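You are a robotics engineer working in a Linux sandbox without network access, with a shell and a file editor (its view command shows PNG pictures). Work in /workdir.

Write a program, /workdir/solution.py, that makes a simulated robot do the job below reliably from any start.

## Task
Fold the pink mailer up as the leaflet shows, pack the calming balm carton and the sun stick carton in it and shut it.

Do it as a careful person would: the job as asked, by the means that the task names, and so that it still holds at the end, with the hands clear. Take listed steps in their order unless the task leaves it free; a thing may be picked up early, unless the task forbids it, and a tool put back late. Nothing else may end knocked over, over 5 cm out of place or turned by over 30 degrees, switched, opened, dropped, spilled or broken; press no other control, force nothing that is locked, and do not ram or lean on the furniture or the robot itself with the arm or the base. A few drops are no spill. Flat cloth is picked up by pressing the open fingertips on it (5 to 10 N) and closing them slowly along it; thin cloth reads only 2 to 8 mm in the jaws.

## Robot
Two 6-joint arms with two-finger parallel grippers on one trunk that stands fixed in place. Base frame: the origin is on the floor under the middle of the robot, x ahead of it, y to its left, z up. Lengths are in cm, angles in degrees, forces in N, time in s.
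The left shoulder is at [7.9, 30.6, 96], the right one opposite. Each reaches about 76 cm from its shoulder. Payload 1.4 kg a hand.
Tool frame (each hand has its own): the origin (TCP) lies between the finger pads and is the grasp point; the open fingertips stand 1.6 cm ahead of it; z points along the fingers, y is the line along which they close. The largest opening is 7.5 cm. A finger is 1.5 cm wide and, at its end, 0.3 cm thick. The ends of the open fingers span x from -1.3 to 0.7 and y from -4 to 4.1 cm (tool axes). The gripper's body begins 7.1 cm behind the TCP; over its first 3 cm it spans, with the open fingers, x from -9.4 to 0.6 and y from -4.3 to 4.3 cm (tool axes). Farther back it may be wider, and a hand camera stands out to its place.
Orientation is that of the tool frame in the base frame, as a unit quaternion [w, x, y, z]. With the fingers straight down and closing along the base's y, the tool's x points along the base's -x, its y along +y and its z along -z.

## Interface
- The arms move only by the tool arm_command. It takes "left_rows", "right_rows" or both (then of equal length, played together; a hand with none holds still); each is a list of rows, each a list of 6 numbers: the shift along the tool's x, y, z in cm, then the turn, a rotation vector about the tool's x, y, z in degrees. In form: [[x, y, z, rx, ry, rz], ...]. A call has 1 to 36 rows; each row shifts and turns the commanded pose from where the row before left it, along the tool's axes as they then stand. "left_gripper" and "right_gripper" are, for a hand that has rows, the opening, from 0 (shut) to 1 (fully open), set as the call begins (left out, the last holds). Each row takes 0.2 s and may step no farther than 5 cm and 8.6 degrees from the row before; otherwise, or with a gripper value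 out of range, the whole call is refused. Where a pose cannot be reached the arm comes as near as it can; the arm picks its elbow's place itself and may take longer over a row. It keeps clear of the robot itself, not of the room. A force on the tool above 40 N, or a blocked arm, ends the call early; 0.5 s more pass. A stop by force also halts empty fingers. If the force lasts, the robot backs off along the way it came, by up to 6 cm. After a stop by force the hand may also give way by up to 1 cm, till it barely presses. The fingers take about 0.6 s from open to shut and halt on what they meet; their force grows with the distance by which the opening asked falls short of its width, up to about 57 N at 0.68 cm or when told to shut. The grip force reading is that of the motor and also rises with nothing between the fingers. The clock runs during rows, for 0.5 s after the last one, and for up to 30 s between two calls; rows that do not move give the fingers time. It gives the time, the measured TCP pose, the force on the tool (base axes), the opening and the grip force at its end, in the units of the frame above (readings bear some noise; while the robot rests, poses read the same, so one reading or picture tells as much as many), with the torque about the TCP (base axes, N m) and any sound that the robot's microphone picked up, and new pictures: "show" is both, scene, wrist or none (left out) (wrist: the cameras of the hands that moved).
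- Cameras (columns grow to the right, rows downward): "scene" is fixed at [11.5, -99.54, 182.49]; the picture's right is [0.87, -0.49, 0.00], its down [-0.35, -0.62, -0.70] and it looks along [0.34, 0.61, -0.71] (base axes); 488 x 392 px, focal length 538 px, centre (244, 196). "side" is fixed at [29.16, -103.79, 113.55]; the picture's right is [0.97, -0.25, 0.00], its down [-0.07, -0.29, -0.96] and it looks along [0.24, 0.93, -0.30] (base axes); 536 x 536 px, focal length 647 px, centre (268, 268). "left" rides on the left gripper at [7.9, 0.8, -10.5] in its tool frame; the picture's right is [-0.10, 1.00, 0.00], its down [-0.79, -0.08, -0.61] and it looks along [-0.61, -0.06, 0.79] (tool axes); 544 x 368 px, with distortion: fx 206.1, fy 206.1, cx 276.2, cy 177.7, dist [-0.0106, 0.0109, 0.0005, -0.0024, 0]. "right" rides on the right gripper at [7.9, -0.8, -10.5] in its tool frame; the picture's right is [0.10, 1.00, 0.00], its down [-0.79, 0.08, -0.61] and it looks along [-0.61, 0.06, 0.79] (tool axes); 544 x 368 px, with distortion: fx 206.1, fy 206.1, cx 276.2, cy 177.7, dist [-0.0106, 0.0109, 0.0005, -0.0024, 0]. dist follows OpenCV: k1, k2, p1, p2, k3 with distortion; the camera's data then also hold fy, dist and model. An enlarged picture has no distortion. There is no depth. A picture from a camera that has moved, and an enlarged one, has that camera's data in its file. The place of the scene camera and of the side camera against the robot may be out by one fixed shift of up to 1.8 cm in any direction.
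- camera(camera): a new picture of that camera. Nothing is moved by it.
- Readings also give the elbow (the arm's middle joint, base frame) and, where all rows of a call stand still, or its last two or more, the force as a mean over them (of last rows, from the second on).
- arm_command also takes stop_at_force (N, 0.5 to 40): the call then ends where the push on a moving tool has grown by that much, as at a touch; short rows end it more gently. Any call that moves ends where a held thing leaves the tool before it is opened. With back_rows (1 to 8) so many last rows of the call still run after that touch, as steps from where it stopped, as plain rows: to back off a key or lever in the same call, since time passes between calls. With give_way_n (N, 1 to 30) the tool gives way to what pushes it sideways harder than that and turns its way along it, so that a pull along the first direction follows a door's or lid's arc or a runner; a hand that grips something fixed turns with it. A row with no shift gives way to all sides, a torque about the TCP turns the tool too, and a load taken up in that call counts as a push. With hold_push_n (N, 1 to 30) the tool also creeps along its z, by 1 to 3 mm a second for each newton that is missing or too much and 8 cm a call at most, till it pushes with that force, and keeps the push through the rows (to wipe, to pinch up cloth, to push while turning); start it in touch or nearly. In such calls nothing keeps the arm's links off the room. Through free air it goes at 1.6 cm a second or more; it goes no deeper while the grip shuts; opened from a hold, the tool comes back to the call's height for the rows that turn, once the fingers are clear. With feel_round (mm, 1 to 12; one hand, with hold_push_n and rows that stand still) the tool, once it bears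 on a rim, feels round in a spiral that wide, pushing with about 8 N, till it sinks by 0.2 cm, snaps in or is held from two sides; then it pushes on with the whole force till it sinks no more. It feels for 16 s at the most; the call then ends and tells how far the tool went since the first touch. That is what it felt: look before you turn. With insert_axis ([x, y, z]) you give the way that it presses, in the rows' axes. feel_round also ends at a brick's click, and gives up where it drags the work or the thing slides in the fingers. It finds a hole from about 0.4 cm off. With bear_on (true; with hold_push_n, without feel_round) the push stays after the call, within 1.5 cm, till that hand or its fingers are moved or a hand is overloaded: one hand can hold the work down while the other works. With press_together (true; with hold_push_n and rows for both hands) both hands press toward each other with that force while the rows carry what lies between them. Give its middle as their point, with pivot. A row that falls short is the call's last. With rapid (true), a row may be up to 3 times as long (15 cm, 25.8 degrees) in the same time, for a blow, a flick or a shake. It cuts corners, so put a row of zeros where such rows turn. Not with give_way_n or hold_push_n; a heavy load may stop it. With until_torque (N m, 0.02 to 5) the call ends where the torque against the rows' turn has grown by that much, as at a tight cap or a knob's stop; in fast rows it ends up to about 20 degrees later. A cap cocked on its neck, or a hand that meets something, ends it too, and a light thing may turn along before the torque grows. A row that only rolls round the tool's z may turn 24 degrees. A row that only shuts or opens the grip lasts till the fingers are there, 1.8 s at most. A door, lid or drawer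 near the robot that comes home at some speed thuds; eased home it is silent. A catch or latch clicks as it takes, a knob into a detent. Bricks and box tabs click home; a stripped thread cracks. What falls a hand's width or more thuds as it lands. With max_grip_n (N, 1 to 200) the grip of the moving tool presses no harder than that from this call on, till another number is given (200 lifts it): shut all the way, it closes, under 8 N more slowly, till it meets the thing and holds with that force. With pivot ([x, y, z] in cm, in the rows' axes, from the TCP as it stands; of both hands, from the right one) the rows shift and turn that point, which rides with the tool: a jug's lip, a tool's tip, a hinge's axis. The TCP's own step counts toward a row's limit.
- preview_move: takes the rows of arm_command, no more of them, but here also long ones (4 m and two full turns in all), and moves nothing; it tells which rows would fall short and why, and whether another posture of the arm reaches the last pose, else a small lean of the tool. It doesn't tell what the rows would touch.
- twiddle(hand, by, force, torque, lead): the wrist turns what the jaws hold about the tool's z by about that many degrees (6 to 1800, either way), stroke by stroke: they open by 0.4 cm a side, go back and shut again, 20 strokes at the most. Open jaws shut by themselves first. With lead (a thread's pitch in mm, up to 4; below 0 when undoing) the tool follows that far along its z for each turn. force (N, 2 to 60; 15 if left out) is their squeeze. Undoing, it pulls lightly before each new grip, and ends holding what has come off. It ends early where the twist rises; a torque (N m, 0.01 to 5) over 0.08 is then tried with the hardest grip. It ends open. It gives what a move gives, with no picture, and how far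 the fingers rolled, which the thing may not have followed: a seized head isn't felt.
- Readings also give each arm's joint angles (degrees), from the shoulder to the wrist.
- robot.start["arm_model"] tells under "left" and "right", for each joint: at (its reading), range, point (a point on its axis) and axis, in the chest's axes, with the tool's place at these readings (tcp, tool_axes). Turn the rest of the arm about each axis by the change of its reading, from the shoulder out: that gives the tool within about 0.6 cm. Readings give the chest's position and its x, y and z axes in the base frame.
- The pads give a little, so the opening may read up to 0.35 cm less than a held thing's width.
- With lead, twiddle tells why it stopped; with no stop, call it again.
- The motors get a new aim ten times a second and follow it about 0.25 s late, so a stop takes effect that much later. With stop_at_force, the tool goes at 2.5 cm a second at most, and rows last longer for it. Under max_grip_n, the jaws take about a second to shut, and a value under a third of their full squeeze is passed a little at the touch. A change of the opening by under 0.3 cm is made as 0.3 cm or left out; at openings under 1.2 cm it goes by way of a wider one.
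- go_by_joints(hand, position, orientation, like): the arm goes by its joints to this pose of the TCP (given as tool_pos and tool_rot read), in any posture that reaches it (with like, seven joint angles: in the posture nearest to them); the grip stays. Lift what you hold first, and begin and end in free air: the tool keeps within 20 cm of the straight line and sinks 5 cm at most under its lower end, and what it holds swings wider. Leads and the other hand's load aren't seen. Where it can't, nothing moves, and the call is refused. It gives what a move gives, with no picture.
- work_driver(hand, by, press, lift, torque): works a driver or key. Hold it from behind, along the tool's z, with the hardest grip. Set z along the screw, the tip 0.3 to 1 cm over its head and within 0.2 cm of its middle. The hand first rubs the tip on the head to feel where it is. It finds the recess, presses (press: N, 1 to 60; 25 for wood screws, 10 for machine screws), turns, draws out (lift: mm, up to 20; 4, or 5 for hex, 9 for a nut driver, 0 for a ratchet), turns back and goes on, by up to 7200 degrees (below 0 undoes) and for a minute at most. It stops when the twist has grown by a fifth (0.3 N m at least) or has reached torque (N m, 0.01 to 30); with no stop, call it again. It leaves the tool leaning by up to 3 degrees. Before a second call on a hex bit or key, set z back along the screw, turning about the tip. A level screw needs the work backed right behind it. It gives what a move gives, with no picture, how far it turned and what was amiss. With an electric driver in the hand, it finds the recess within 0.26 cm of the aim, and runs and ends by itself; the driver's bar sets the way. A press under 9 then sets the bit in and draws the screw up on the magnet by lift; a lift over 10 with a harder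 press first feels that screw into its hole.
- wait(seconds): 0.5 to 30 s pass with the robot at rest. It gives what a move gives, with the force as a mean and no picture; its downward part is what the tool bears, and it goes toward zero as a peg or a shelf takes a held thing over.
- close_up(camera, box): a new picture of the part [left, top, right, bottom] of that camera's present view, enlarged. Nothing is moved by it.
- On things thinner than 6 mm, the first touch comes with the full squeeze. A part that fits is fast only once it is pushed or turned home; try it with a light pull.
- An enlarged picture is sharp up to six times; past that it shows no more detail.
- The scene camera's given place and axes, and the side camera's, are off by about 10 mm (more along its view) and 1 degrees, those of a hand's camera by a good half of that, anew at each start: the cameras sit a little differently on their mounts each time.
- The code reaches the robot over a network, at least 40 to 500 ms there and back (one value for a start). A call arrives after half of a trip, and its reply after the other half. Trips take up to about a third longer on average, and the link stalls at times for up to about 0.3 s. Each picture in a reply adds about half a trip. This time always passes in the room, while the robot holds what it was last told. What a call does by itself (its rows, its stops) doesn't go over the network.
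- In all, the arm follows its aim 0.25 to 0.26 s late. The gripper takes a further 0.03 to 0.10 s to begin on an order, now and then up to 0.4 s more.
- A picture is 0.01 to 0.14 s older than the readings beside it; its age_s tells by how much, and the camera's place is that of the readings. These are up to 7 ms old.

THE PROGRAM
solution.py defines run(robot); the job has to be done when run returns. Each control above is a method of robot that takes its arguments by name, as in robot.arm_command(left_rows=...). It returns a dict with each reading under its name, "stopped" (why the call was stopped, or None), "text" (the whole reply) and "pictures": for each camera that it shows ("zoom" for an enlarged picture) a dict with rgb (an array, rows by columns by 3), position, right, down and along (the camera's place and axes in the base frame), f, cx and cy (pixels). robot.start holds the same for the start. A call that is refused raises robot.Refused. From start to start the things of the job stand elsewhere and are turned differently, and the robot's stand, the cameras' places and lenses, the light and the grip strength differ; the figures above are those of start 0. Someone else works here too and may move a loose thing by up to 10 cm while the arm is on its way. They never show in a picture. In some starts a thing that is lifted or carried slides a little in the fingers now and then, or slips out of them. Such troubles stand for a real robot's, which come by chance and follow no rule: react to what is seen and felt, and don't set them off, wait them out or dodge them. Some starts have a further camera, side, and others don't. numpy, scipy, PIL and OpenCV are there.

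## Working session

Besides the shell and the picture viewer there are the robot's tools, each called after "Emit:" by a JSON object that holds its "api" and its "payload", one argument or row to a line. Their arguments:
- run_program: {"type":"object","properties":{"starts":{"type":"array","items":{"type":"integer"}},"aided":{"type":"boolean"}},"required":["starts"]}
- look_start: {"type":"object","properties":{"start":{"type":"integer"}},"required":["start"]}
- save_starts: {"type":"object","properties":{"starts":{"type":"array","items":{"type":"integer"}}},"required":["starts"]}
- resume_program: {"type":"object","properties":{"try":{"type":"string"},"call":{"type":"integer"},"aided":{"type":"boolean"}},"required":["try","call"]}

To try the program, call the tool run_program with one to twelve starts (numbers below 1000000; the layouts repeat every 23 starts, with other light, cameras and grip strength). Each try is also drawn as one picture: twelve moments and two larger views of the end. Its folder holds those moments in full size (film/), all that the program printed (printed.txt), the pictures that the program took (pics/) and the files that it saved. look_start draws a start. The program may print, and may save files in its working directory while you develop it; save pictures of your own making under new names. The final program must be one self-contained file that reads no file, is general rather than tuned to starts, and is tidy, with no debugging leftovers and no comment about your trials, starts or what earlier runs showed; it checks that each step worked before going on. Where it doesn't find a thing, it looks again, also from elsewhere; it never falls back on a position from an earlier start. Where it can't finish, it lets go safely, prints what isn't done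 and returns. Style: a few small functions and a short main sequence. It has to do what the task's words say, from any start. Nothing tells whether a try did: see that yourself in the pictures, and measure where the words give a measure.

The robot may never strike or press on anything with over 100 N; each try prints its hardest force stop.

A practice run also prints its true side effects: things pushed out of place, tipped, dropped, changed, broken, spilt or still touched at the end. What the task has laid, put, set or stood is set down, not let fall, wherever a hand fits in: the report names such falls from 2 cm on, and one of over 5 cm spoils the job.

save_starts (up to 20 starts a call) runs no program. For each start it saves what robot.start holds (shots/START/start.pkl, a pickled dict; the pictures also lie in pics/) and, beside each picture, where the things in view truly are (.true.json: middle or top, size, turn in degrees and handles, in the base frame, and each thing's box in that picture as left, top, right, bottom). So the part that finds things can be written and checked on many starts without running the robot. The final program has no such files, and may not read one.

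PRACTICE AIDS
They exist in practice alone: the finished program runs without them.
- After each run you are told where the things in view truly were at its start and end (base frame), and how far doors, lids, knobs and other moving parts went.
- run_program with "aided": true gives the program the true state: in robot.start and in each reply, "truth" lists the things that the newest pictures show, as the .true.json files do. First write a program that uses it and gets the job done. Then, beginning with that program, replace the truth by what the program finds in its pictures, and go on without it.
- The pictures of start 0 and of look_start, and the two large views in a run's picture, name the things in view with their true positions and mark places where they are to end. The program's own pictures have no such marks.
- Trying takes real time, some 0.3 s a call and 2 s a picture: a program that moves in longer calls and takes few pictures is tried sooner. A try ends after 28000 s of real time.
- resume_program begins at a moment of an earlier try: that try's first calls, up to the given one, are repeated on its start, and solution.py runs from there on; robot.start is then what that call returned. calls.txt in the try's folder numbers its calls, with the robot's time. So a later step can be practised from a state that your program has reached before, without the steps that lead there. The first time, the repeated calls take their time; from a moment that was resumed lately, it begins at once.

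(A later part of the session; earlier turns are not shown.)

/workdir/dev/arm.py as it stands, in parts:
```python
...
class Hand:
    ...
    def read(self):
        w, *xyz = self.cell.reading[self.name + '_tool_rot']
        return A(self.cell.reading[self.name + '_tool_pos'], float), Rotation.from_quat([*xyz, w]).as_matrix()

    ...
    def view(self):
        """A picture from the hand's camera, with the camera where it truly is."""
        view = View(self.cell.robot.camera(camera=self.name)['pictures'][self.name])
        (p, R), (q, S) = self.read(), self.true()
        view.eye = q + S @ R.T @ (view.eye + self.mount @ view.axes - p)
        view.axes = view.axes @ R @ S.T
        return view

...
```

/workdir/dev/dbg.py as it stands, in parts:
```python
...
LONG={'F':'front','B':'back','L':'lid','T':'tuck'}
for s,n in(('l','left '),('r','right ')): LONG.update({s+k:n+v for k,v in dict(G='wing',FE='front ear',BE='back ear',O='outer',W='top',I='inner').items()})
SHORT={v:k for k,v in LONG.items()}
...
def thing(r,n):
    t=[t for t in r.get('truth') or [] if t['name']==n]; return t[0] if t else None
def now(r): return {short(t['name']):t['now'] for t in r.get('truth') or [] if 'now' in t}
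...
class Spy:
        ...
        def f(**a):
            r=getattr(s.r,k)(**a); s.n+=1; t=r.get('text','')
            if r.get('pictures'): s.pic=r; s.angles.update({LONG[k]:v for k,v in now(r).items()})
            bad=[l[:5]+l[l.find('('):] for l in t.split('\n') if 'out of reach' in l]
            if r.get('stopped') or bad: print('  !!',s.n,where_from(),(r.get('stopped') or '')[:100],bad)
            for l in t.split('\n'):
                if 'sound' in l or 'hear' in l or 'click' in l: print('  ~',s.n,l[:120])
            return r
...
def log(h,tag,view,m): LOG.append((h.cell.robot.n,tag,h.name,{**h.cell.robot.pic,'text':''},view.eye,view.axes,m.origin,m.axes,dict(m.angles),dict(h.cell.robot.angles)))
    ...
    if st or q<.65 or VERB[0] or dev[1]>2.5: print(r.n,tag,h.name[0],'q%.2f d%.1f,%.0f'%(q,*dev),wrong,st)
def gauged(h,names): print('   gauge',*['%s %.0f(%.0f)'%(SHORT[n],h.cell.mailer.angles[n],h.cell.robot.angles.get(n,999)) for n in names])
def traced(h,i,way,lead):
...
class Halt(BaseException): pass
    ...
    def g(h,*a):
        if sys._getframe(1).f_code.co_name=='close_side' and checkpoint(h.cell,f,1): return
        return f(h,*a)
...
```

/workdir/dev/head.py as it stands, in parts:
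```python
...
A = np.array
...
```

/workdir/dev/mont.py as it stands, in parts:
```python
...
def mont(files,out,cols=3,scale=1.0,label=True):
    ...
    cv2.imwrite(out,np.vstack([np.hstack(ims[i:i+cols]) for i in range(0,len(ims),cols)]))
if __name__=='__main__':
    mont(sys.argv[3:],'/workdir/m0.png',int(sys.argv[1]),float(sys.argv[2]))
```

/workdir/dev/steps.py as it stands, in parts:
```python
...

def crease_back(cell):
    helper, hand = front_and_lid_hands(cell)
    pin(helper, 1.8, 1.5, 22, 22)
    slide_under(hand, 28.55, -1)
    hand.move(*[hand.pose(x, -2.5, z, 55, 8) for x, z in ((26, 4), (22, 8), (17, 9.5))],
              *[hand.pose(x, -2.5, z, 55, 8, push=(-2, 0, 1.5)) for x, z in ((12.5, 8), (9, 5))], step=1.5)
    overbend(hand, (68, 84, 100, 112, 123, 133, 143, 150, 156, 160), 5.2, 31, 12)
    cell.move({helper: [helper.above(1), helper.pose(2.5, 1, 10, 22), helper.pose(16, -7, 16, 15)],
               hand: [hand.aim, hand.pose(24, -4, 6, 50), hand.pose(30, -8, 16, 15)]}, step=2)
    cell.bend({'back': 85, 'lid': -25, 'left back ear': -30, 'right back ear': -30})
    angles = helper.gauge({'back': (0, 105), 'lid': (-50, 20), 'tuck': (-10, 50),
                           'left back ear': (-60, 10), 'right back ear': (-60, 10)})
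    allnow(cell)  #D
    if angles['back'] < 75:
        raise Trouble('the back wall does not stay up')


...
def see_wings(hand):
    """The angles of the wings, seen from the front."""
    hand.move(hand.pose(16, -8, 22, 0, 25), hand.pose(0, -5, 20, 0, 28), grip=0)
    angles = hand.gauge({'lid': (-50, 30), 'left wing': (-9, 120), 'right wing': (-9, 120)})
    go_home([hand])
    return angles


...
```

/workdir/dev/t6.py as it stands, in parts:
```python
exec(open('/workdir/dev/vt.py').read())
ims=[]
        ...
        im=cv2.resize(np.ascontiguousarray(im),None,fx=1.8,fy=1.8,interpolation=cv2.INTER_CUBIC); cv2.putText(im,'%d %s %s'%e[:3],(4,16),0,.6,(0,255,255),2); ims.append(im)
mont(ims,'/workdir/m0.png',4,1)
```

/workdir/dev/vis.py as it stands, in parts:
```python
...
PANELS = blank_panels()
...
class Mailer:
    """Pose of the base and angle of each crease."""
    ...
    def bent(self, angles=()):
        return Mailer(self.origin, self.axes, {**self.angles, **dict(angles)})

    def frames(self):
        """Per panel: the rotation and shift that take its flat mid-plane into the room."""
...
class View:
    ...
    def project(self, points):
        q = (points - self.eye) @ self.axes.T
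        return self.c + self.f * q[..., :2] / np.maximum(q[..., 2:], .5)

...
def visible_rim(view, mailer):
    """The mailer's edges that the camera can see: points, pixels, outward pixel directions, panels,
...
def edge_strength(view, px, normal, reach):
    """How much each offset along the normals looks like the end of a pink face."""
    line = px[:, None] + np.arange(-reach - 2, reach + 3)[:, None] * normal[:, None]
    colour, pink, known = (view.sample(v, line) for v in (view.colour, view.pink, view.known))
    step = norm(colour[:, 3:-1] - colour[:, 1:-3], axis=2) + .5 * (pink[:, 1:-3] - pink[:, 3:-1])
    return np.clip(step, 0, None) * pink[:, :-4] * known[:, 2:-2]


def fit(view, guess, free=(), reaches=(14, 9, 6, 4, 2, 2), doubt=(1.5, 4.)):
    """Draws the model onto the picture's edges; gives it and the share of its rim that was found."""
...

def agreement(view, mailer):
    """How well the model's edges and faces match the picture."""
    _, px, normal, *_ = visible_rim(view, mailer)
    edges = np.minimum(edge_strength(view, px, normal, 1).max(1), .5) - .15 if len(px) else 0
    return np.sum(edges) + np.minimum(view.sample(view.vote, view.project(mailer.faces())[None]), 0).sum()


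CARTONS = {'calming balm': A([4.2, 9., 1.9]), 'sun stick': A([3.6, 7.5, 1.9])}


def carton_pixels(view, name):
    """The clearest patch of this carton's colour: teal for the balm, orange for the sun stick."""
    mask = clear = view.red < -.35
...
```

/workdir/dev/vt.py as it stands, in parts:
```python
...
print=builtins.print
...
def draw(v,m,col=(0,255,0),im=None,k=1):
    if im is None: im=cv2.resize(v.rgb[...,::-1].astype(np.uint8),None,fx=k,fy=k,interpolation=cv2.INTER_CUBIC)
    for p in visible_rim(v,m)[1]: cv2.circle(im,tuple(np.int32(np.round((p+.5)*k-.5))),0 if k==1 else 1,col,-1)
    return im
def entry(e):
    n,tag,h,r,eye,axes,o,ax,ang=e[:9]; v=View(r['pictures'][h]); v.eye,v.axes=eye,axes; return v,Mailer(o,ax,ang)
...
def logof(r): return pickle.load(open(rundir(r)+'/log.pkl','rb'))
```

```bash
cd /workdir && cat > dev/rl.sh <<'E'
#!/bin/bash
# rl.sh RUN FROM TO : compact log
sed -n "/== $2/,/== $3/p" /workdir/runs/$1/log.txt | grep -v -e ' e90 ' -e ' e160 ' -e ' lifted ' -e ' under ' | sed 's/; the commanded.*//; s/  */ /g' | cut -c1-${4:-150}
E
chmod +x dev/rl.sh; dev/rl.sh 073_start23 pack.1 zzz; echo -----42; dev/rl.sh 073_start42 latch_side.1 zzz | grep -v -e gauge -e '^=='
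```

```text
== pack.1 516 t892
527 cal miss 0.28 err [-0.6 -1. ] -0 (0, 25)
 in hand [-0. -0.7 -0.7] 0.28011100846916415 4.14
529 set l [2.7 0.5 1.7] F [ 1 -1 0] 
532 cal miss 0.71 err [ 2.3 -1. ] 1 (0, 25)
== pack.2 533 t925
 in hand [ 0.1 -0.2 -0.7] 0.26378717058794987 3.49
546 set r [3.5 0.3 2. ] F [ 0 -1 0] 
549 sun miss 0.31 err [0.9 0.5] -0 (0, 25)
== crease_tuck.1 550 t958
 gauge F 96(90) L -13(-15)
558 held l [ 3.1 -5.7 3.5] F [ 0 -2 10] # M41.1,0.1 y-92 t0 
 gauge L -14(-15) T 26(26)
568 see_lid r q0.72 d0.8,1 T~100 # M41.8,0.2 y-92 t0 L=1
 gauge L 1(1) T 100(26)
== fold_wings.1 572 t1014
574 see_wings r q0.78 d1.0,1 T~100 # M42.3,0.0 y-93 t0 L=-9 T=53
 gauge L -9(-9) lG 6(1) rG 7(0)
 gauge F 94(90) L -10(-9)
583 held r [ 3.8 -5.6 4.9] F [ 1 0 11] # M41.2,-0.8 y-93 t0 
 gauge L -6(-9) T 53(53)
588 pinched l [12.3 5.5 13.2] 0.25 F [ 0 -1 0] # L=-2 lG=5
593 see_lid l q0.74 d0.4,0 lG~38 # B=89 L=-8
 gauge L -8(-8) T 54(53)
595 fold_wing l q0.63 d1.4,1 # lG=37
 gauge L -9(-8) lG 36(37)
609 flat l [ 4.8 5.7 11.8] 0.29 F [6 0 2] # M41.7,-1.2 y-95 t0 L=2 lG=4
616 see_wings r q0.89 d0.7,1 # L=-8 lG=18
 gauge L -9(-8) lG 20(18) rG 5(0)
619 hold l q0.74 d1.8,3 
 gauge F 96(90) L -9(-8)
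625 held l [ 3. -5.8 4.1] F [ 2 -1 12] # M41.3,-0.2 y-93 t0 F=90
 gauge L -10(-8) T 53(52)
630 pinched r [11.9 5. 13.8] 0.25 F [1 1 0] # L=-0 rG=6
 gauge L -9(-0) T 51(52)
637 fold_wing r q0.81 d1.2,0 # rG=38
 gauge L -8(-0) rG 38(38)
648 flat r [ 4.6 5.5 12.2] 0.68 F [ 3 -3 1] # T=50 rG=172
655 see_wings r q0.50 d0.7,2 lG~102 # M42.2,-0.3 y-94 t0 L=-12 rG=97
 gauge L -20(-12) lG 102(18) rG 90(97)
== shut_lid.1 656 t1195
 gauge L -13(-12) T 51(50)
661 see_lid r q0.72 d1.7,1 lG~102 # M42.2,-0.7 y-96 t0 lG=26
 gauge L -12(-12) T 46(50)
669 steer_tuck r q0.93 d0.5,1 lG~102 # M42.5,-1.1 y-99 t2 L=29 T=79 lG=15
 gauge L 31(29) T 78(79)
674 steer_tuck r q0.69 d0.3,0 lG~102 # M42.5,-1.2 y-98 t2 B=91 L=43 T=97 lG=1 lW=89 lI=91
 gauge L 43(43) T 97(97)
687 off r [ 0.3 -4.1 8.9] F [-1 2 -1] # M41.9,-2.2 y-102 t1 L=84 T=95 lG=-28 lW=92 lI=87
 !! 688 shut_lid ["left (row 7: the arm can't take that pose from this posture; short by 1.0 cm and 0.0 degrees)"]
 !! 689 shut_lid ["left (row 1: the arm can't take that pose from this posture; short by 0.7 cm and 0.0 degrees)"]
 !! 690 shut_lid ["left (row 1: the arm can't take that pose from this posture; short by 0.6 cm and 0.0 degrees)"]
 !! 691 shut_lid ["left (row 1: the arm can't take that pose from this posture; short by 1.6 cm and 1.0 degrees)"]
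 !! 692 shut_lid ["left (row 1: the arm can't take that pose from this posture; short by 1.1 cm and 0.0 degrees)"]
 !! 693 shut_lid ["left (row 1: the arm can't take that pose from this posture; short by 1.2 cm and 1.0 degrees)"]
 !! 694 shut_lid ["left (row 1: the arm can't take that pose from this posture; short by 1.1 cm and 1.0 degrees)"]
 !! 695 shut_lid ["left (row 1: the arm can't take that pose from this posture; short by 1.0 cm and 0.0 degrees)"]
 !! 696 shut_lid ["left (row 1: the arm can't take that pose from this posture; short by 1.1 cm and 0.0 degrees)"]
 !! 697 shut_lid ["left (row 1: the arm can't take that pose from this posture; short by 0.9 cm and 0.0 degrees)"]
shut_lid: a pose is out of reach
 FAILED [('shut_lid', 1290), ('move', 476), ('move', 380)]
700 t=1252 F=89 L=79 T=99 lG=-23 rG=97 lFE=90 rFE=90 lBE=90 lO=90 lW=92 lI=87 rW=79 # M42.5,-3.1 y-106 t0 
 !! 702 withdraw ["left (row 4: the arm can't take that pose from this posture; short by 2.0 cm and 0.0 degrees)"]
710 find_mailer l q0.11 d0.5,1 L~43 lG~102 
 gauge L 79(79) T 88(99)
 !! 713 shut_lid ['left (row 8: joint 4 at its end (1 is at the shoulder); short by 1.6 cm and 2.0 degrees)']
 !! 714 shut_lid ['left (row 1: joint 4 at its end (1 is at the shoulder); short by 1.1 cm and 3.0 degrees)']
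 !! 715 shut_lid ['left (row 1: joint 4 at its end (1 is at the shoulder); short by 1.0 cm and 2.0 degrees)']
 !! 716 shut_lid ['left (row 1: joint 4 at its end (1 is at the shoulder); short by 0.6 cm and 3.0 degrees)']
 !! 717 shut_lid ['left (row 1: joint 4 at its end (1 is at the shoulder); short by 0.7 cm and 2.0 degrees)']
 !! 718 shut_lid ['left (row 1: joint 4 at its end (1 is at the shoulder); short by 0.6 cm and 2.0 degrees)']
 !! 719 shut_lid ['left (row 1: joint 4 at its end (1 is at the shoulder); short by 1.3 cm and 4.0 degrees)']
 !! 720 shut_lid ['left (row 1: joint 4 at its end (1 is at the shoulder); short by 1.2 cm and 3.0 degrees)']
 !! 721 shut_lid ['left (row 1: joint 4 at its end (1 is at the shoulder); short by 1.1 cm and 3.0 degrees)']
 !! 722 shut_lid ['left (row 1: joint 4 at its end (1 is at the shoulder); short by 1.3 cm and 2.0 degrees)']
shut_lid: a pose is out of reach
 FAILED [('shut_lid', 1288), ('move', 476), ('move', 380)]
725 t=1285 F=89 B=91 L=79 T=99 lG=-23 rG=97 lFE=90 lBE=90 lO=90 lW=92 lI=87 rW=79 
-----42
240 pinched r [8.3 2.5 3.4] 0.92 F [ 2 -1 1] # M40.6,0.4 y-83 t0 B=82 rBE=90 rO=90 rW=69 rI=111
247 changed r [8.5 2.8 3.3] 0.87 F [ 0 -1 4] # M41.3,0.6 y-83 t1 B=91 lBE=5 rW=66 rI=114
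254 rocked r [8.5 3.5 2.3] 0.99 F [ 1 -2 12] # M41.7,0.7 y-81 t0 lBE=4
262 changed r [8.6 2.9 2.5] 0.92 F [ 0 1 -2] # M40.2,0.2 y-79 t0 F=90 lBE=-7
 ~ 267 heard: click, click
268 rocked r [8.4 3.3 1.4] 1.38 F [ 3 -4 16] # rW=81 rI=100
 choose [ 45.8 -21.8]
275 choose r q0.60 d0.6,1 lBE~-38 B~79 
284 held r [ 3.3 -5.7 3.9] F [ 2 -2 11] # M40.8,-0.8 y-88 t0 
286 see_side l q0.91 d2.3,0 # M40.8,-0.8 y-89 t0 
294 see_side l q0.92 d0.2,0 # lBE=82
302 see_side l q0.92 d0.1,0 # M40.8,-0.8 y-88 t0 lFE=91
313 raise_side l q0.80 d1.1,1 # M40.4,-2.2 y-91 t0 lBE=89 lO=79
329 pinched l [8. 1.5 3.4] 2.09 F [ 0 0 -3] # B=89 lFE=90 lO=90 lW=98 lI=62
332 pinched l [9.6 2.3 3.7] 1.96 F [ 2 0 -2] # lW=96 lI=66
335 pinched l [8.2 1.9 3.5] 1.96 F [ 3 0 -3] 
338 pinched l [9.6 2.2 4. ] 1.91 F [ 3 0 -4] # lI=64
341 pinched l [9.6 2.9 4. ] 1.91 F [ 3 1 -3] 
close_side: the side wall does not close up
 FAILED [('close_side', 1117), ('g', 647), ('latch_side', 1087), ('pinch_side', 1076)]
344 t=555 F=91 B=89 lFE=90 rFE=90 lBE=90 lO=90 lW=97 lI=64 rO=90 rW=79 rI=100 
360 find_mailer r q0.67 d0.9,1 lI~68 lW~40 # lBE=86 lO=52 lW=58 lI=36
368 held r [ 3.8 -5.7 4.2] F [ 2 -1 10] # M40.8,-0.4 y-90 t0 
378 see_side l q0.87 d1.1,0 lI~68 lBE~-58 lW~40 # lBE=86 lO=52
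 !! 379 fold_ear ["left (row 11: the arm can't take that pose from this posture; short by 1.1 cm and 1.0 degrees)"]
 !! 380 fold_ear ["left (row 1: the arm can't take that pose from this posture; short by 0.9 cm and 1.0 degrees)"]
 !! 381 fold_ear ["left (row 1: the arm can't take that pose from this posture; short by 0.9 cm and 0.0 degrees)"]
 !! 382 fold_ear ["left (row 1: the arm can't take that pose from this posture; short by 1.7 cm and 1.0 degrees)"]
 !! 383 fold_ear ["left (row 1: the arm can't take that pose from this posture; short by 0.9 cm and 0.0 degrees)"]
 !! 384 fold_ear ["left (row 1: the arm can't take that pose from this posture; short by 0.7 cm and 0.0 degrees)"]
 !! 385 fold_ear ["left (row 1: the arm can't take that pose from this posture; short by 1.8 cm and 1.0 degrees)"]
 !! 386 fold_ear ["left (row 1: the arm can't take that pose from this posture; short by 0.9 cm and 0.0 degrees)"]
 !! 387 fold_ear ["left (row 1: the arm can't take that pose from this posture; short by 1.0 cm and 0.0 degrees)"]
 !! 388 fold_ear ["left (row 1: the arm can't take that pose from this posture; short by 0.7 cm and 0.0 degrees)"]
close_side: a pose is out of reach
 FAILED [('close_side', 1112), ('g', 647), ('fold_ears', 1028), ('fold_ear', 1013), ('move', 476), ('move', 380)]
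391 t=625 F=91 B=89 rFE=90 lBE=86 rBE=90 lO=52 lW=58 lI=36 rO=90 rW=79 rI=100 
 !! 393 withdraw ["left (row 4: the arm can't take that pose from this posture; short by 1.7 cm and 0.0 degrees)"]
408 hold r q0.81 d1.6,1 lI~68 lBE~-58 L~-6 lW~40 # M41.1,-1.1 y-91 t0 
414 held r [ 3.7 -5.6 4.3] F [ 1 -1 10] # M41.1,-0.7 y-90 t0 L=-8
434 pinched l [8.4 0.9 4.1] 1.89 F [ 0 0 -3] # M41.2,-0.8 y-91 t0 lBE=90 lO=90 lW=98 lI=62
437 pinched l [9.4 1.5 4.3] 1.77 F [ 2 1 -2] 
440 pinched l [8.3 1.3 4.1] 1.77 F [ 3 1 -2] 
443 pinched l [8.4 1.5 4.3] 1.68 F [0 1 0] # M41.2,-0.8 y-90 t0 lW=96 lI=66
446 pinched l [8.5 1.5 4.4] 1.7 F [ 2 1 -3] # lW=98 lI=64
close_side: the side wall does not close up
 FAILED [('close_side', 1117), ('g', 647), ('latch_side', 1087), ('pinch_side', 1076)]
449 t=704 F=91 B=91 lFE=90 rFE=90 lBE=90 lO=89 lW=97 lI=64 rO=90 rW=79 rI=100 
Not done: folding the left side, packing the calming balm, packing the sun stick, folding the tuck flap, folding the wings, shutting the lid
```

```bash
cd /workdir && for r in 35 40; do echo ---- $r; dev/rl.sh 073_start$r crease_front.1 raise_tuck; dev/rl.sh 073_start$r latch_side.1 pack.1 | grep -e pinched -e rocked -e changed -e choose -e FAILED -e heard -e '!!'; done
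```

```text
---- 35
== crease_front.1 66 t96
 peeled 12 88
85 see_flap l q0.64 d0.9,1 # F=8
 gauge F 6(8)
crease_front: the front wall does not come up
 FAILED [('crease_front', 880)]
88 t=120 F=8 
 peeled 12 58
117 see_flap l q0.69 d0.9,1 # F=27
 gauge F 27(27)
133 over l [ 2.9 -2. 3.3] 7 F [ 5 -1 2] # F=135 lFE=-2 rFE=-2
136 see_flap l q0.74 d0.2,0 # F=75
 gauge F 76(75)
== raise_tuck.1 137 t184
278 pinched r [8.7 2. 3.6] 0.89 F [1 0 0] # rFE=90 rBE=90 rO=90 rW=67 rI=113
285 changed r [8.7 3.1 3.4] 0.86 F [ 1 -2 4] # M42.4,0.6 y-88 t1 B=91 lBE=9 rW=65 rI=115
292 rocked r [8.9 3.3 1.8] 1.08 F [ 0 0 12] # M42.7,0.8 y-86 t0 lBE=7
300 changed r [9. 2.7 2.1] 0.89 F [ 0 1 -2] # M41.2,0.6 y-85 t0 lBE=-4
 ~ 304 heard: click, click
305 rocked r [9.6 2.5 1.7] 1.24 F [ 6 -10 25] # F=91 rW=82 rI=98
 choose [56. 20.2]
312 choose r q0.59 d0.2,1 lBE~-60 rBE~79 
 !! 343 raise_side stopped in row 4 (left hand): the force on the tool passed its limit at 40 N (the readings are from []
 FAILED [('close_side', 1113), ('g', 647), ('raise_side', 1042), ('move', 476), ('move', 380)]
400 pinched l [8.1 1.4 3. ] 2.27 F [ 0 -1 -2] # M41.2,-0.6 y-95 t0 lO=90 lW=95 lI=66
403 pinched l [8.3 1.6 3.2] 1.59 F [ 3 -3 3] # lW=76 lI=94
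406 pinched l [8.6 2. 3. ] 0.86 F [ 1 1 -2] # M41.2,-0.5 y-94 t0 lW=69 lI=111
 ~ 410 heard: click, click
411 rocked l [9. 3.1 2.3] 1.13 F [ 9 -9 16] # M41.7,-0.8 y-95 t0 lW=81 lI=99
 choose [63.3 42.1]
---- 40
== crease_front.1 56 t95
 peeled 12 90
75 see_flap r q0.77 d0.4,1 # F=11
 gauge F 10(11)
crease_front: the front wall does not come up
 FAILED [('crease_front', 880)]
78 t=124 F=11 
 peeled 12 58
107 see_flap r q0.81 d0.4,1 # F=28
 gauge F 27(28)
119 over r [ 2.8 -2.3 3.8] 7 F [ 3 -2 2] # F=133
122 see_flap r q0.77 d0.3,1 # F=74
 gauge F 71(74)
== raise_tuck.1 123 t199
250 pinched r [8.7 1.7 2.7] 0.92 F [0 0 0] # M41.7,1.6 y-88 t0 rFE=90 rBE=90 rO=90 rW=69 rI=111
 FAILED [('close_side', 1117), ('g', 647), ('latch_side', 1090), ('change_hold', 986), ('grip_wall', 931)]
297 pinched r [8.6 2.4 3.6] 0.92 F [-4 2 1] # rFE=90 rBE=90 rO=90 rW=64 rI=116
304 changed r [8.6 2.4 3.6] 0.86 F [ 1 -1 3] # M41.9,0.5 y-90 t1 B=91 lBE=3
310 rocked r [8.2 3.7 2.6] 1.19 F [ 2 -4 15] # M42.3,0.8 y-88 t1 
318 changed r [8.4 2.9 3.2] 0.88 F [ 0 -1 2] # M42.2,0.7 y-90 t2 
326 rocked r [8.4 3.3 1.8] 1.22 F [-1 -1 18] # M42.2,0.7 y-90 t0 rW=67 rI=110
334 changed r [8.9 2.8 1.9] 0.92 F [ 1 -1 0] # M41.3,0.1 y-91 t0 rI=112
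341 rocked r [8.3 3.8 1.5] 1.1 F [-2 0 25] # M41.3,0.1 y-89 t0 rW=69 rI=110
349 changed r [8.6 2.9 1.7] 0.92 F [-1 2 0] # M41.1,-0.4 y-92 t1 F=91 L=-20 rI=112
357 rocked r [9. 2.6 0.9] 1.1 F [ 0 -2 19] # M41.0,-0.3 y-91 t0 rI=110
 FAILED [('close_side', 1120)]
407 pinched r [8.5 2.4 3.4] 0.95 F [-1 3 -2] # rBE=90 rO=90 rW=63 rI=117
414 changed r [8.5 2.3 3.3] 0.86 F [ 1 -1 4] # M41.4,0.0 y-90 t1 B=91 lBE=2
420 rocked r [8.2 3.4 2.4] 1.21 F [ 0 -5 14] # M41.9,0.3 y-88 t1 rI=114
428 changed r [8.6 2.6 2.8] 0.88 F [ 1 0 -1] # M41.7,0.1 y-90 t2 rI=116
436 rocked r [8.3 3.1 1.9] 1.21 F [-1 -2 21] # M41.7,0.1 y-90 t0 rW=68 rI=110
444 changed r [8.6 2.7 2. ] 0.92 F [ 0 -1 0] # M41.0,-0.4 y-91 t0 rI=112
451 rocked r [8.3 3.4 1.4] 1.17 F [ 0 -4 21] # M41.0,-0.3 y-90 t0 rI=110
459 changed r [8.8 2.8 1.8] 0.92 F [ 1 1 -1] # M40.7,-0.8 y-92 t0 F=91 rI=112
 ~ 465 heard: click, click
466 rocked r [8.9 2.5 1.1] 1.12 F [ 1 -5 25] # M40.7,-0.8 y-91 t0 rW=80 rI=100
 choose [80.8 29. ]
528 pinched l [7.6 2.2 3.3] 2.27 F [-1 0 -1] # M40.7,-1.7 y-94 t0 lBE=90 lO=90 lW=97 lI=63
531 pinched l [8.2 2.2 3.3] 1.76 F [ 2 -1 0] # lFE=91 lW=81 lI=85
534 pinched l [8.5 2.4 3.5] 0.86 F [ 0 2 -4] # lW=69 lI=111
 ~ 538 heard: click, click
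539 rocked l [8.4 3.6 2.6] 1.13 F [ 10 -10 18] # M41.2,-1.9 y-95 t0 lW=83 lI=98
 choose [57. 39.9]
546 choose l q0.87 d1.4,0 # lFE=90 lW=80
```

```bash
cd /workdir && cat dev/vt.py; cat > dev/lv.py <<'E'
# python3 dev/lv.py [+] RUN:n ... -> m0.png
exec(open('/workdir/dev/vt.py').read())
ims=[]
for a in sys.argv[1:]:
    if ':' not in a: continue
    r,n=a.split(':')
    for e in logof(r):
        if str(e[0]) in n.split(','):
            v,m=entry(e); im=draw(v,m) if '+' in sys.argv else v.rgb[...,::-1].astype(np.uint8).copy(); cv2.putText(im,'%d %s'%e[:2],(4,16),0,.6,(0,255,255),2); ims.append(im)
mont(ims,'/workdir/m0.png',min(3,len(ims)),.8 if len(ims)>2 else 1)
E
python3 dev/lv.py + 073_start23:224,248,568,655,595 073_start42:378; sed -n '286,291p' runs/073_start23/calls.txt | cut -c1-200
```

```text
for f in 'head vis arm dbg steps'.split(): exec(open('/workdir/dev/%s.py'%f).read())
print=builtins.print
import sys,json,time,glob; sys.path.insert(0,'/workdir/dev'); from mont import mont
def draw(v,m,col=(0,255,0),im=None,k=1):
    if im is None: im=cv2.resize(v.rgb[...,::-1].astype(np.uint8),None,fx=k,fy=k,interpolation=cv2.INTER_CUBIC)
    for p in visible_rim(v,m)[1]: cv2.circle(im,tuple(np.int32(np.round((p+.5)*k-.5))),0 if k==1 else 1,col,-1)
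    return im
def entry(e):
    n,tag,h,r,eye,axes,o,ax,ang=e[:9]; v=View(r['pictures'][h]); v.eye,v.axes=eye,axes; return v,Mailer(o,ax,ang)
def rundir(r): return glob.glob('/workdir/runs/%s*'%r)[0]
def logof(r): return pickle.load(open(rundir(r)+'/log.pkl','rb'))
286 488.3 s arm_command
287 496.4 s arm_command
288 498.8 s arm_command
289 500.6 s arm_command
290 500.9 s camera
291 501.4 s camera
```

View /workdir/m0.png

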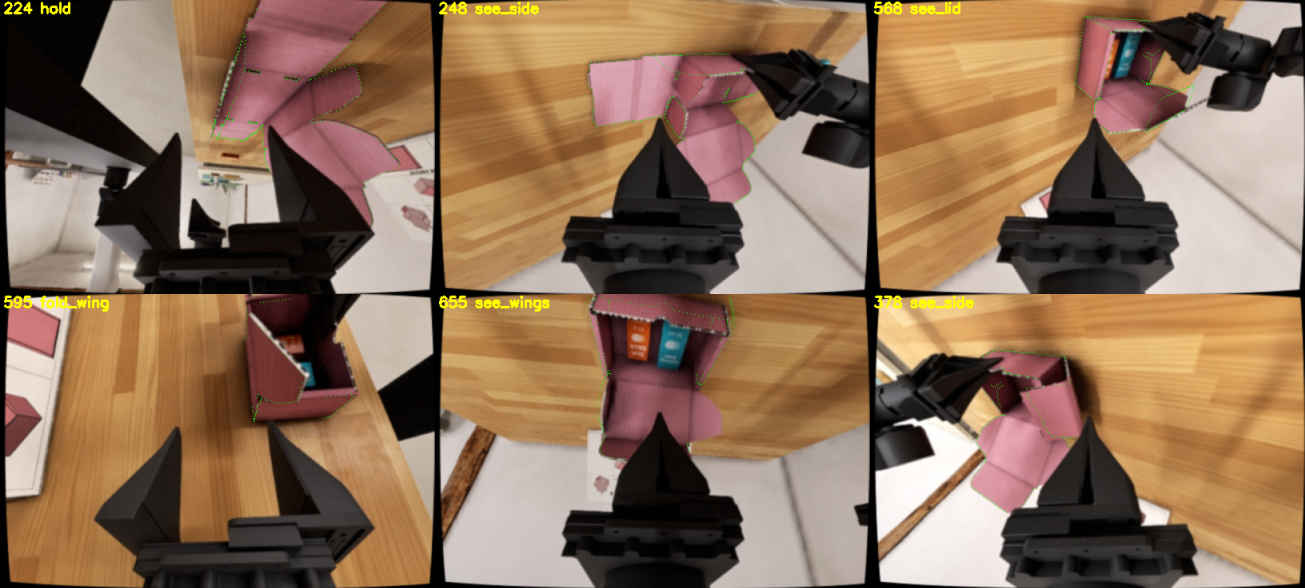

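```bash
cd /workdir && cat > dev/gb.py <<'E'
exec(open('/workdir/dev/vt.py').read())
import os
def ranges(tag,h):
    return {'hold':{'front':(57,96),'lid':(-45,15)},'see_side':{'back':(60,96),'lid':(-50,20),h+' back ear':(-60,110),h+' front ear':(-30,110)},
     'see_lid':{'lid':(-50,50),'tuck':(0,100)},'see_wings':{'lid':(-50,30),'left wing':(-9,120),'right wing':(-9,120)},
     'raise_side':{h+' outer':(0,90)},'see_top':{'lid':(42,90),'tuck':(42,90)},
     'crease_back':{'back':(0,105),'lid':(-50,20),'tuck':(-10,50),'left back ear':(-60,10),'right back ear':(-60,10)}}.get(tag)
def data(runs):
    for r in runs:
        for d in sorted(glob.glob('/workdir/runs/%s*'%r)):
            for e in pickle.load(open(d+'/log.pkl','rb')):
                R=ranges(e[1],e[2])
                if R and not(e[1]=='see_side' and e[8][e[2]+' inner']>30): yield d.split('/')[-1],e,R
def sil(view,m):
    mask=np.zeros(view.vote.shape,np.uint8)
    for (*_,outline),turn,shift in zip(PANELS.values(),*m.frames()):
        cv2.fillPoly(mask,[np.int32(np.round(view.project(A(outline)@turn[:,:2].T+shift)))],1)
    return view.vote[mask>0].sum()
def edges(view,m,cell=4,off=.15):
    _,px,normal,*_=visible_rim(view,m)
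    if not len(px): return 0
    s=np.minimum(edge_strength(view,px,normal,1).max(1),.5)-off
    _,i,n=np.unique(np.int32(px/cell)@[1,1000],return_inverse=True,return_counts=True)
    return (s/n[i]).sum()
SC={'old':agreement,'new':lambda v,m:edges(v,m)+.01*sil(v,m),'n6':lambda v,m:1.4*edges(v,m,6,.2)+.01*sil(v,m)}
def gauge(v,m,R,f):
    seen=fit(v,m,doubt=(1.,2.))[0]
    for name,(lo,hi) in 2*list(R.items()):
        seen=max((seen.bent({name:a}) for a in np.arange(lo,hi+1,3.)),key=lambda m:f(v,m))
    return fit(v,Mailer(m.origin,m.axes,seen.angles),list(R),doubt=(1.,2.))[0]
if __name__=='__main__':
  names=sys.argv[1].split(','); T={k:0 for k in names}; bad={k:0 for k in names}; N=0
  for d,e,R in data(sys.argv[2:]):
    v,m=entry(e); tr={LONG[k]:a for k,a in now(e[3]).items()}; out=[]; N+=1
    m=m.bent({n:a for n,a in e[9].items() if n not in R and n in tr})
    for k in names:
        t=time.time(); g=gauge(v,m,R,SC[k]); T[k]+=time.time()-t
        w=['%s %.0f(%.0f)'%(SHORT[n],g.angles[n],tr[n]) for n in R if n in tr and abs(g.angles[n]-tr[n])>10]; bad[k]+=len(w)
        if w: out.append(k+': '+' '.join(w))
    if out: print(d[2:],e[0],e[1],' | '.join(out))
  print(N,bad,{k:round(t/N,2) for k,t in T.items()})
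E
time python3 dev/gb.py old,new,n6 073
```

```text
3_start23 224 hold old: F 94(76) | new: F 94(76)
3_start23 304 hold old: F 92(76) | new: F 92(76)
3_start23 358 hold old: F 95(76)
3_start23 655 see_wings old: lG 102(18) | new: rG 111(97) | n6: rG 111(97)
3_start23 712 see_lid old: L 62(79) | new: L 62(79) | n6: L 58(79)
3_start30 184 see_side old: rFE -3(90)
3_start35 253 see_side n6: rFE -30(95)
3_start35 372 see_side old: lBE 99(89) | new: lBE 99(89) | n6: lBE 100(89)
3_start40 270 hold old: F 86(74) | n6: F 86(74)
3_start40 492 see_side old: lBE 105(92) | new: lBE 106(92) | n6: lBE 105(92)
111 {'old': 9, 'new': 6, 'n6': 6} {'old': 0.39, 'new': 0.46, 'n6': 0.46}
real	2m28.573s
user	2m28.596s
sys	0m0.260s
```

```bash
cd /workdir && python3 - <<'E'
s=open('/workdir/dev/vis.py').read()
a=s.index('def agreement('); b=s.index('CARTONS = ')
s=s[:a]+'''def agreement(view, mailer):
    """How well the model's edges and its silhouette match the picture; edges that coincide count once."""
    _, px, normal, *_ = visible_rim(view, mailer)
    edges = np.minimum(edge_strength(view, px, normal, 1).max(1), .5) - .15 if len(px) else 0
    _, spot, shared = np.unique(np.int32(px / 4) @ [1, 1000], return_inverse=True, return_counts=True)
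    silhouette = np.zeros(view.vote.shape, np.uint8)
    for (*_, outline), turn, shift in zip(PANELS.values(), *mailer.frames()):
        cv2.fillPoly(silhouette, [np.int32(np.round(view.project(A(outline) @ turn[:, :2].T + shift)))], 1)
    return np.sum(edges / shared[spot]) + view.vote[silhouette > 0].sum() / 100


'''+s[b:]
open('/workdir/dev/vis.py','w').write(s)
E
ls runs/073_start23/pics | grep -E '^(29[0-2])'; ls runs/073_start30/pics | grep -E '^(22[0-4])'; ls runs/073_start35/pics | grep -E '^(34[0-6])'; dev/rl.sh 073_start35 fold_ears.2 hold.2+ ; grep -e lifted -e under runs/073_start35/log.txt; cat dev/mont.py
```

```text
290_right.json
290_right.png
220_right.json
220_right.png
222_right.json
222_right.png
344_right.json
344_right.png
== fold_ears.2 321 t480
 gauge B 95(91) L -35(-32) lBE -4(-4) lFE -1(-1)
331 see_side l q0.89 d0.3,0 # lBE=89
 gauge B 95(91) L -37(-32) lBE 91(89) lFE -1(-1)
339 see_side l q0.88 d0.1,0 # lFE=87
 gauge B 95(91) L -36(-32) lBE 93(89) lFE 84(87)
== raise_side.2 339 t508
 !! 343 raise_side stopped in row 4 (left hand): the force on the tool passed its limit at 40 N (the readings are from []
close_side: stopped in row 4 (left hand): the force on the tool passed its limit at 40 N (the readings are from after the stop)
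 FAILED [('close_side', 1113), ('g', 647), ('raise_side', 1042), ('move', 476), ('move', 380)]
346 t=514 F=90 B=91 lFE=87 rFE=90 lBE=89 rBE=90 rO=90 rW=81 rI=99 # M40.0,-1.0 y-92 t3 
362 find_mailer r q0.78 d1.3,2 # M39.7,-1.5 y-93 t0 
== hold.2+ 362 t535
== fold_ears.2+ 370 t551
 gauge B 94(91) L -37(-33) lBE 89(89) lFE 82(87)
== raise_side.2+ 372 t553
385 raise_side l q0.79 d1.2,1 # M40.6,-1.0 y-94 t0 lFE=89 lO=80 lW=4
 gauge lO 86(80)
== roll_side.2 385 t568
== latch_side.2 396 t580
400 pinched l [8.1 1.4 3. ] 2.27 F [ 0 -1 -2] # M41.2,-0.6 y-95 t0 lO=90 lW=95 lI=66
403 pinched l [8.3 1.6 3.2] 1.59 F [ 3 -3 3] # lW=76 lI=94
406 pinched l [8.6 2. 3. ] 0.86 F [ 1 1 -2] # M41.2,-0.5 y-94 t0 lW=69 lI=111
 ~ 410 heard: click, click
411 rocked l [9. 3.1 2.3] 1.13 F [ 9 -9 16] # M41.7,-0.8 y-95 t0 lW=81 lI=99
 choose [63.3 42.1]
== pack.1 419 t615
430 cal miss 0.38 err [-0.5 0.1] -2 (0, 25)
 in hand [-0.1 -0.6 -0.7] 0.37765870724153416 4.1
430 pack l q0.63 d0.8,2 
432 set l [3.1 0.5 1.9] F [ 1 -2 8] 
435 cal miss 0.64 err [ 2.4 -0.3] 0 (0, 25)
== pack.2 436 t644
440 sun miss 0.22 err [-0.5 0.2] 4 (0, 25)
 in hand [-0. 1.5 -0.7] 0.22077710577269277 3.51
447 pack r q0.68 d0.9,3 
449 set r [ 3.4 -1.1 1.1] F [0 0 2] 
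452 sun miss 0.62 err [ 2.6 -0.6] -2 (0, 25)
== crease_tuck.1 453 t672
455 hold l q0.54 d1.4,3 
 gauge F 96(91) L -34(-33)
461 held l [ 3.3 -5.6 3.8] F [ 3 -3 12] # M41.3,0.2 y-89 t0 
 gauge L -31(-33) T 17(21)
471 see_lid r q0.91 d0.7,1 T~51 # M42.1,0.1 y-88 t0 L=11
 gauge L 12(11) T 51(21)
== fold_wings.1 475 t723
477 see_wings r q0.85 d1.5,2 # M42.5,0.0 y-90 t0 L=2 T=52
 gauge L 3(2) lG 1(-1) rG 2(-1)
 gauge F 96(90) L 2(2)
486 held r [ 3.2 -5.7 4.4] F [ 2 -1 12] # M40.5,-0.4 y-91 t0 L=-0
 gauge L -0(-0) T 54(52)
491 pinched l [11.4 5.3 12.3] 0.24 F [0 0 0] # L=-3
496 see_lid l q0.91 d0.1,1 # lG=35
 gauge L -3(-3) T 52(52)
 gauge L -3(-3) lG 34(35)
508 flat l [ 4.4 5.5 12.3] 0.73 F [ 2 -1 0] # B=90 L=0 lG=172
515 see_wings r q0.86 d0.9,2 # L=-3 lG=95
 gauge L -3(-3) lG 95(95) rG 1(-1)
518 hold l q0.78 d1.0,3 
 gauge F 89(91) L -5(-3)
524 held l [ 2.8 -5.7 3.9] F [ 1 -2 13] # M41.0,0.3 y-90 t0 
 gauge L -5(-3) T 53(52)
529 pinched r [11.8 5.6 12.5] 0.24 F [0 0 0] # rG=2
 gauge L -2(-3) T 41(52)
536 fold_wing r q0.92 d0.5,1 T~41 # rG=39
 gauge L -2(-3) rG 38(39)
546 flat r [ 4.7 5.2 12.7] 0.68 F [ 3 -1 1] # L=-0 T=40 rG=172
553 see_wings r q0.82 d1.6,1 # M41.9,0.3 y-91 t0 L=-3 rG=95
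 gauge L -4(-3) lG 95(95) rG 96(95)
== shut_lid.1 554 t878
 gauge L -4(-3) T 38(40)
 gauge L -4(-3) T 41(40)
566 steer_tuck r q0.96 d0.1,0 # B=91 L=33 T=64
 gauge L 34(33) T 65(64)
569 steer_tuck r q0.86 d0.4,0 # L=45 T=92
 gauge L 46(45) T 93(92)
583 off r [ 0.8 -4.8 7.7] F [-1 2 -2] # M41.4,-0.1 y-93 t0 L=87
 gauge L 88(87) T 86(92)
593 see_top r q0.84 d0.1,0 # L=91 T=88
 gauge L 88(91) T 84(88)
597 t=935 lG=95 rG=95 lFE=90 rFE=90 lBE=90 rBE=90 lO=90 lW=81 lI=98 rO=90 rW=80 rI=99 
The mailer is packed and shut.
256 lifted r [23.9 -4.9  2.3]  F [ 0 -1  0] # M40.7,0.4 y-88 t12 F=80 lBE=-40
259 under r [21.8 -4.   1. ]  F [ 2  0 -1] # M40.8,1.4 y-87 t0 F=92 rO=4 rW=4 rI=4
342 lifted l [24.3 -3.8 -0.5]  F [1 0 0] # M40.2,-0.9 y-92 t2 
375 lifted l [24.6 -1.9  1.6]  F [1 0 0] # M39.6,-0.5 y-93 t4 
378 under l [21.8 -2.8  0.4]  F [5 0 1] # M40.0,-1.1 y-92 t0 lO=6 lW=2 lI=2
import cv2,numpy as np,sys,os
def mont(files,out,cols=3,scale=1.0,label=True):
    ims=[cv2.imread(x) if isinstance(x,str) else x for x in files]
    if scale!=1: ims=[cv2.resize(i,None,fx=scale,fy=scale,interpolation=cv2.INTER_AREA if scale<1 else cv2.INTER_CUBIC) for i in ims]
    for i,f in zip(ims,files):
        if isinstance(f,str) and label: cv2.putText(i,os.path.basename(f)[:-4],(3,14),0,.5,(0,255,255),1)
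    H=max(i.shape[0] for i in ims); W=max(i.shape[1] for i in ims)
    ims=[cv2.copyMakeBorder(i,0,H-i.shape[0],0,W-i.shape[1],0) for i in ims]
    while len(ims)%cols: ims.append(ims[0]*0)
    cv2.imwrite(out,np.vstack([np.hstack(ims[i:i+cols]) for i in range(0,len(ims),cols)]))
if __name__=='__main__':
    mont(sys.argv[3:],'/workdir/m0.png',int(sys.argv[1]),float(sys.argv[2]))
```

```bash
cd /workdir && python3 - <<'E'
exec(open('/workdir/dev/vt.py').read())
ims=[]
for e in logof('073_start35'):
    if e[0] in (339,342,375,378):
        r=e[3]; print(e[0],e[1],r['left_tool_pos'],r['left_ft_force'],r['right_tool_pos'],thing(r,'pink mailer')['centre'],r['left_joint angles'])
        if e[0] in(342,375): v,m=entry(e); ims.append(draw(v,m))
ims+=['/workdir/runs/073_start23/pics/290_right.png','/workdir/runs/073_start30/pics/222_right.png']
mont(ims,'/workdir/m0.png',2,1)
for r in ('073_start23','073_start30','073_start40'):
    L=logof(r)
    for e in L:
        if e[1]=='changed' or e[1]=='pinched' and e[2]=='right' and e[0]<400: 
            t=thing(e[3],'pink mailer'); print(r,e[0],e[1],e[3]['left_tool_pos'],e[3]['left_grip_width'],t['centre'],t['yaw'])
E
ls runs/073_start23/film
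```

```text
00_0s.png
01_43s.png
02_78s.png
03_155s.png
04_249s.png
05_343s.png
06_501s.png
07_645s.png
08_797s.png
09_980s.png
10_1151s.png
11_1287s.pngTraceback (most recent call last):
  File "<stdin>", line 5, in <module>
KeyError: 'left_tool_pos'
```

View /workdir/m0.png

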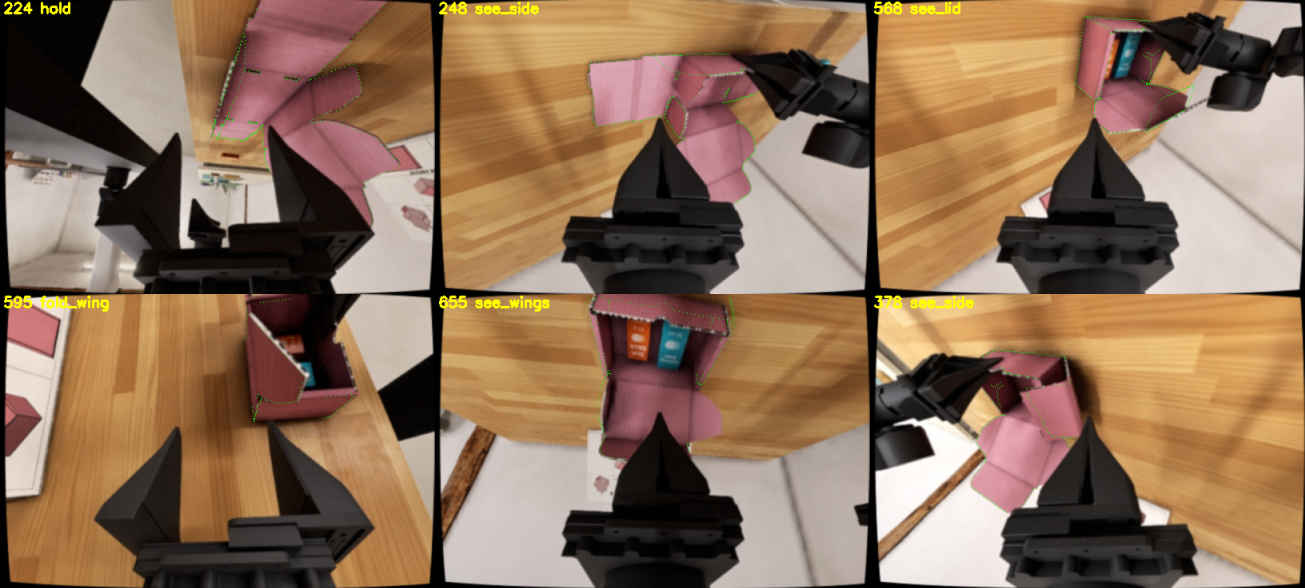

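```bash
cd /workdir && python3 - <<'E'
exec(open('/workdir/dev/vt.py').read())
ims=[]
for e in logof('073_start35'):
    if e[0] in (339,342,372,375,378):
        r=e[3]; print(e[0],e[1],A(r['pictures']['left']['position']),e[4],thing(r,'pink mailer')['centre'],e[6])
        if e[0] in(342,375): v,m=entry(e); ims.append(draw(v,m))
ims+=['/workdir/runs/073_start23/film/06_501s.png','/workdir/runs/073_start30/pics/222_right.png']
mont(ims,'/workdir/m0.png',2,1)
E
```

```text
339 see_side [27.  25.6 94.5] [27.2 25.3 94.2] [40.8, -0.5, 74.1] [41.  -0.7 73.9]
342 lifted [28.2 34.4 78.1] [28.3 34.2 78.1] [40.2, -0.9, 76.8] [41.  -0.8 77.1]
372 see_side [26.6 25.6 94.6] [26.6 25.5 94.2] [40.6, 0.1, 74.1] [41.1 -0.1 74.4]
375 lifted [28.5 35.2 78.5] [28.6 34.9 78. ] [39.6, -0.5, 76.0] [40.2 -0.3 75.7]
378 under [28.4 31.  77.2] [28.5 30.7 76.7] [40.0, -1.1, 74.1] [40.5 -1.6 74.7]
```

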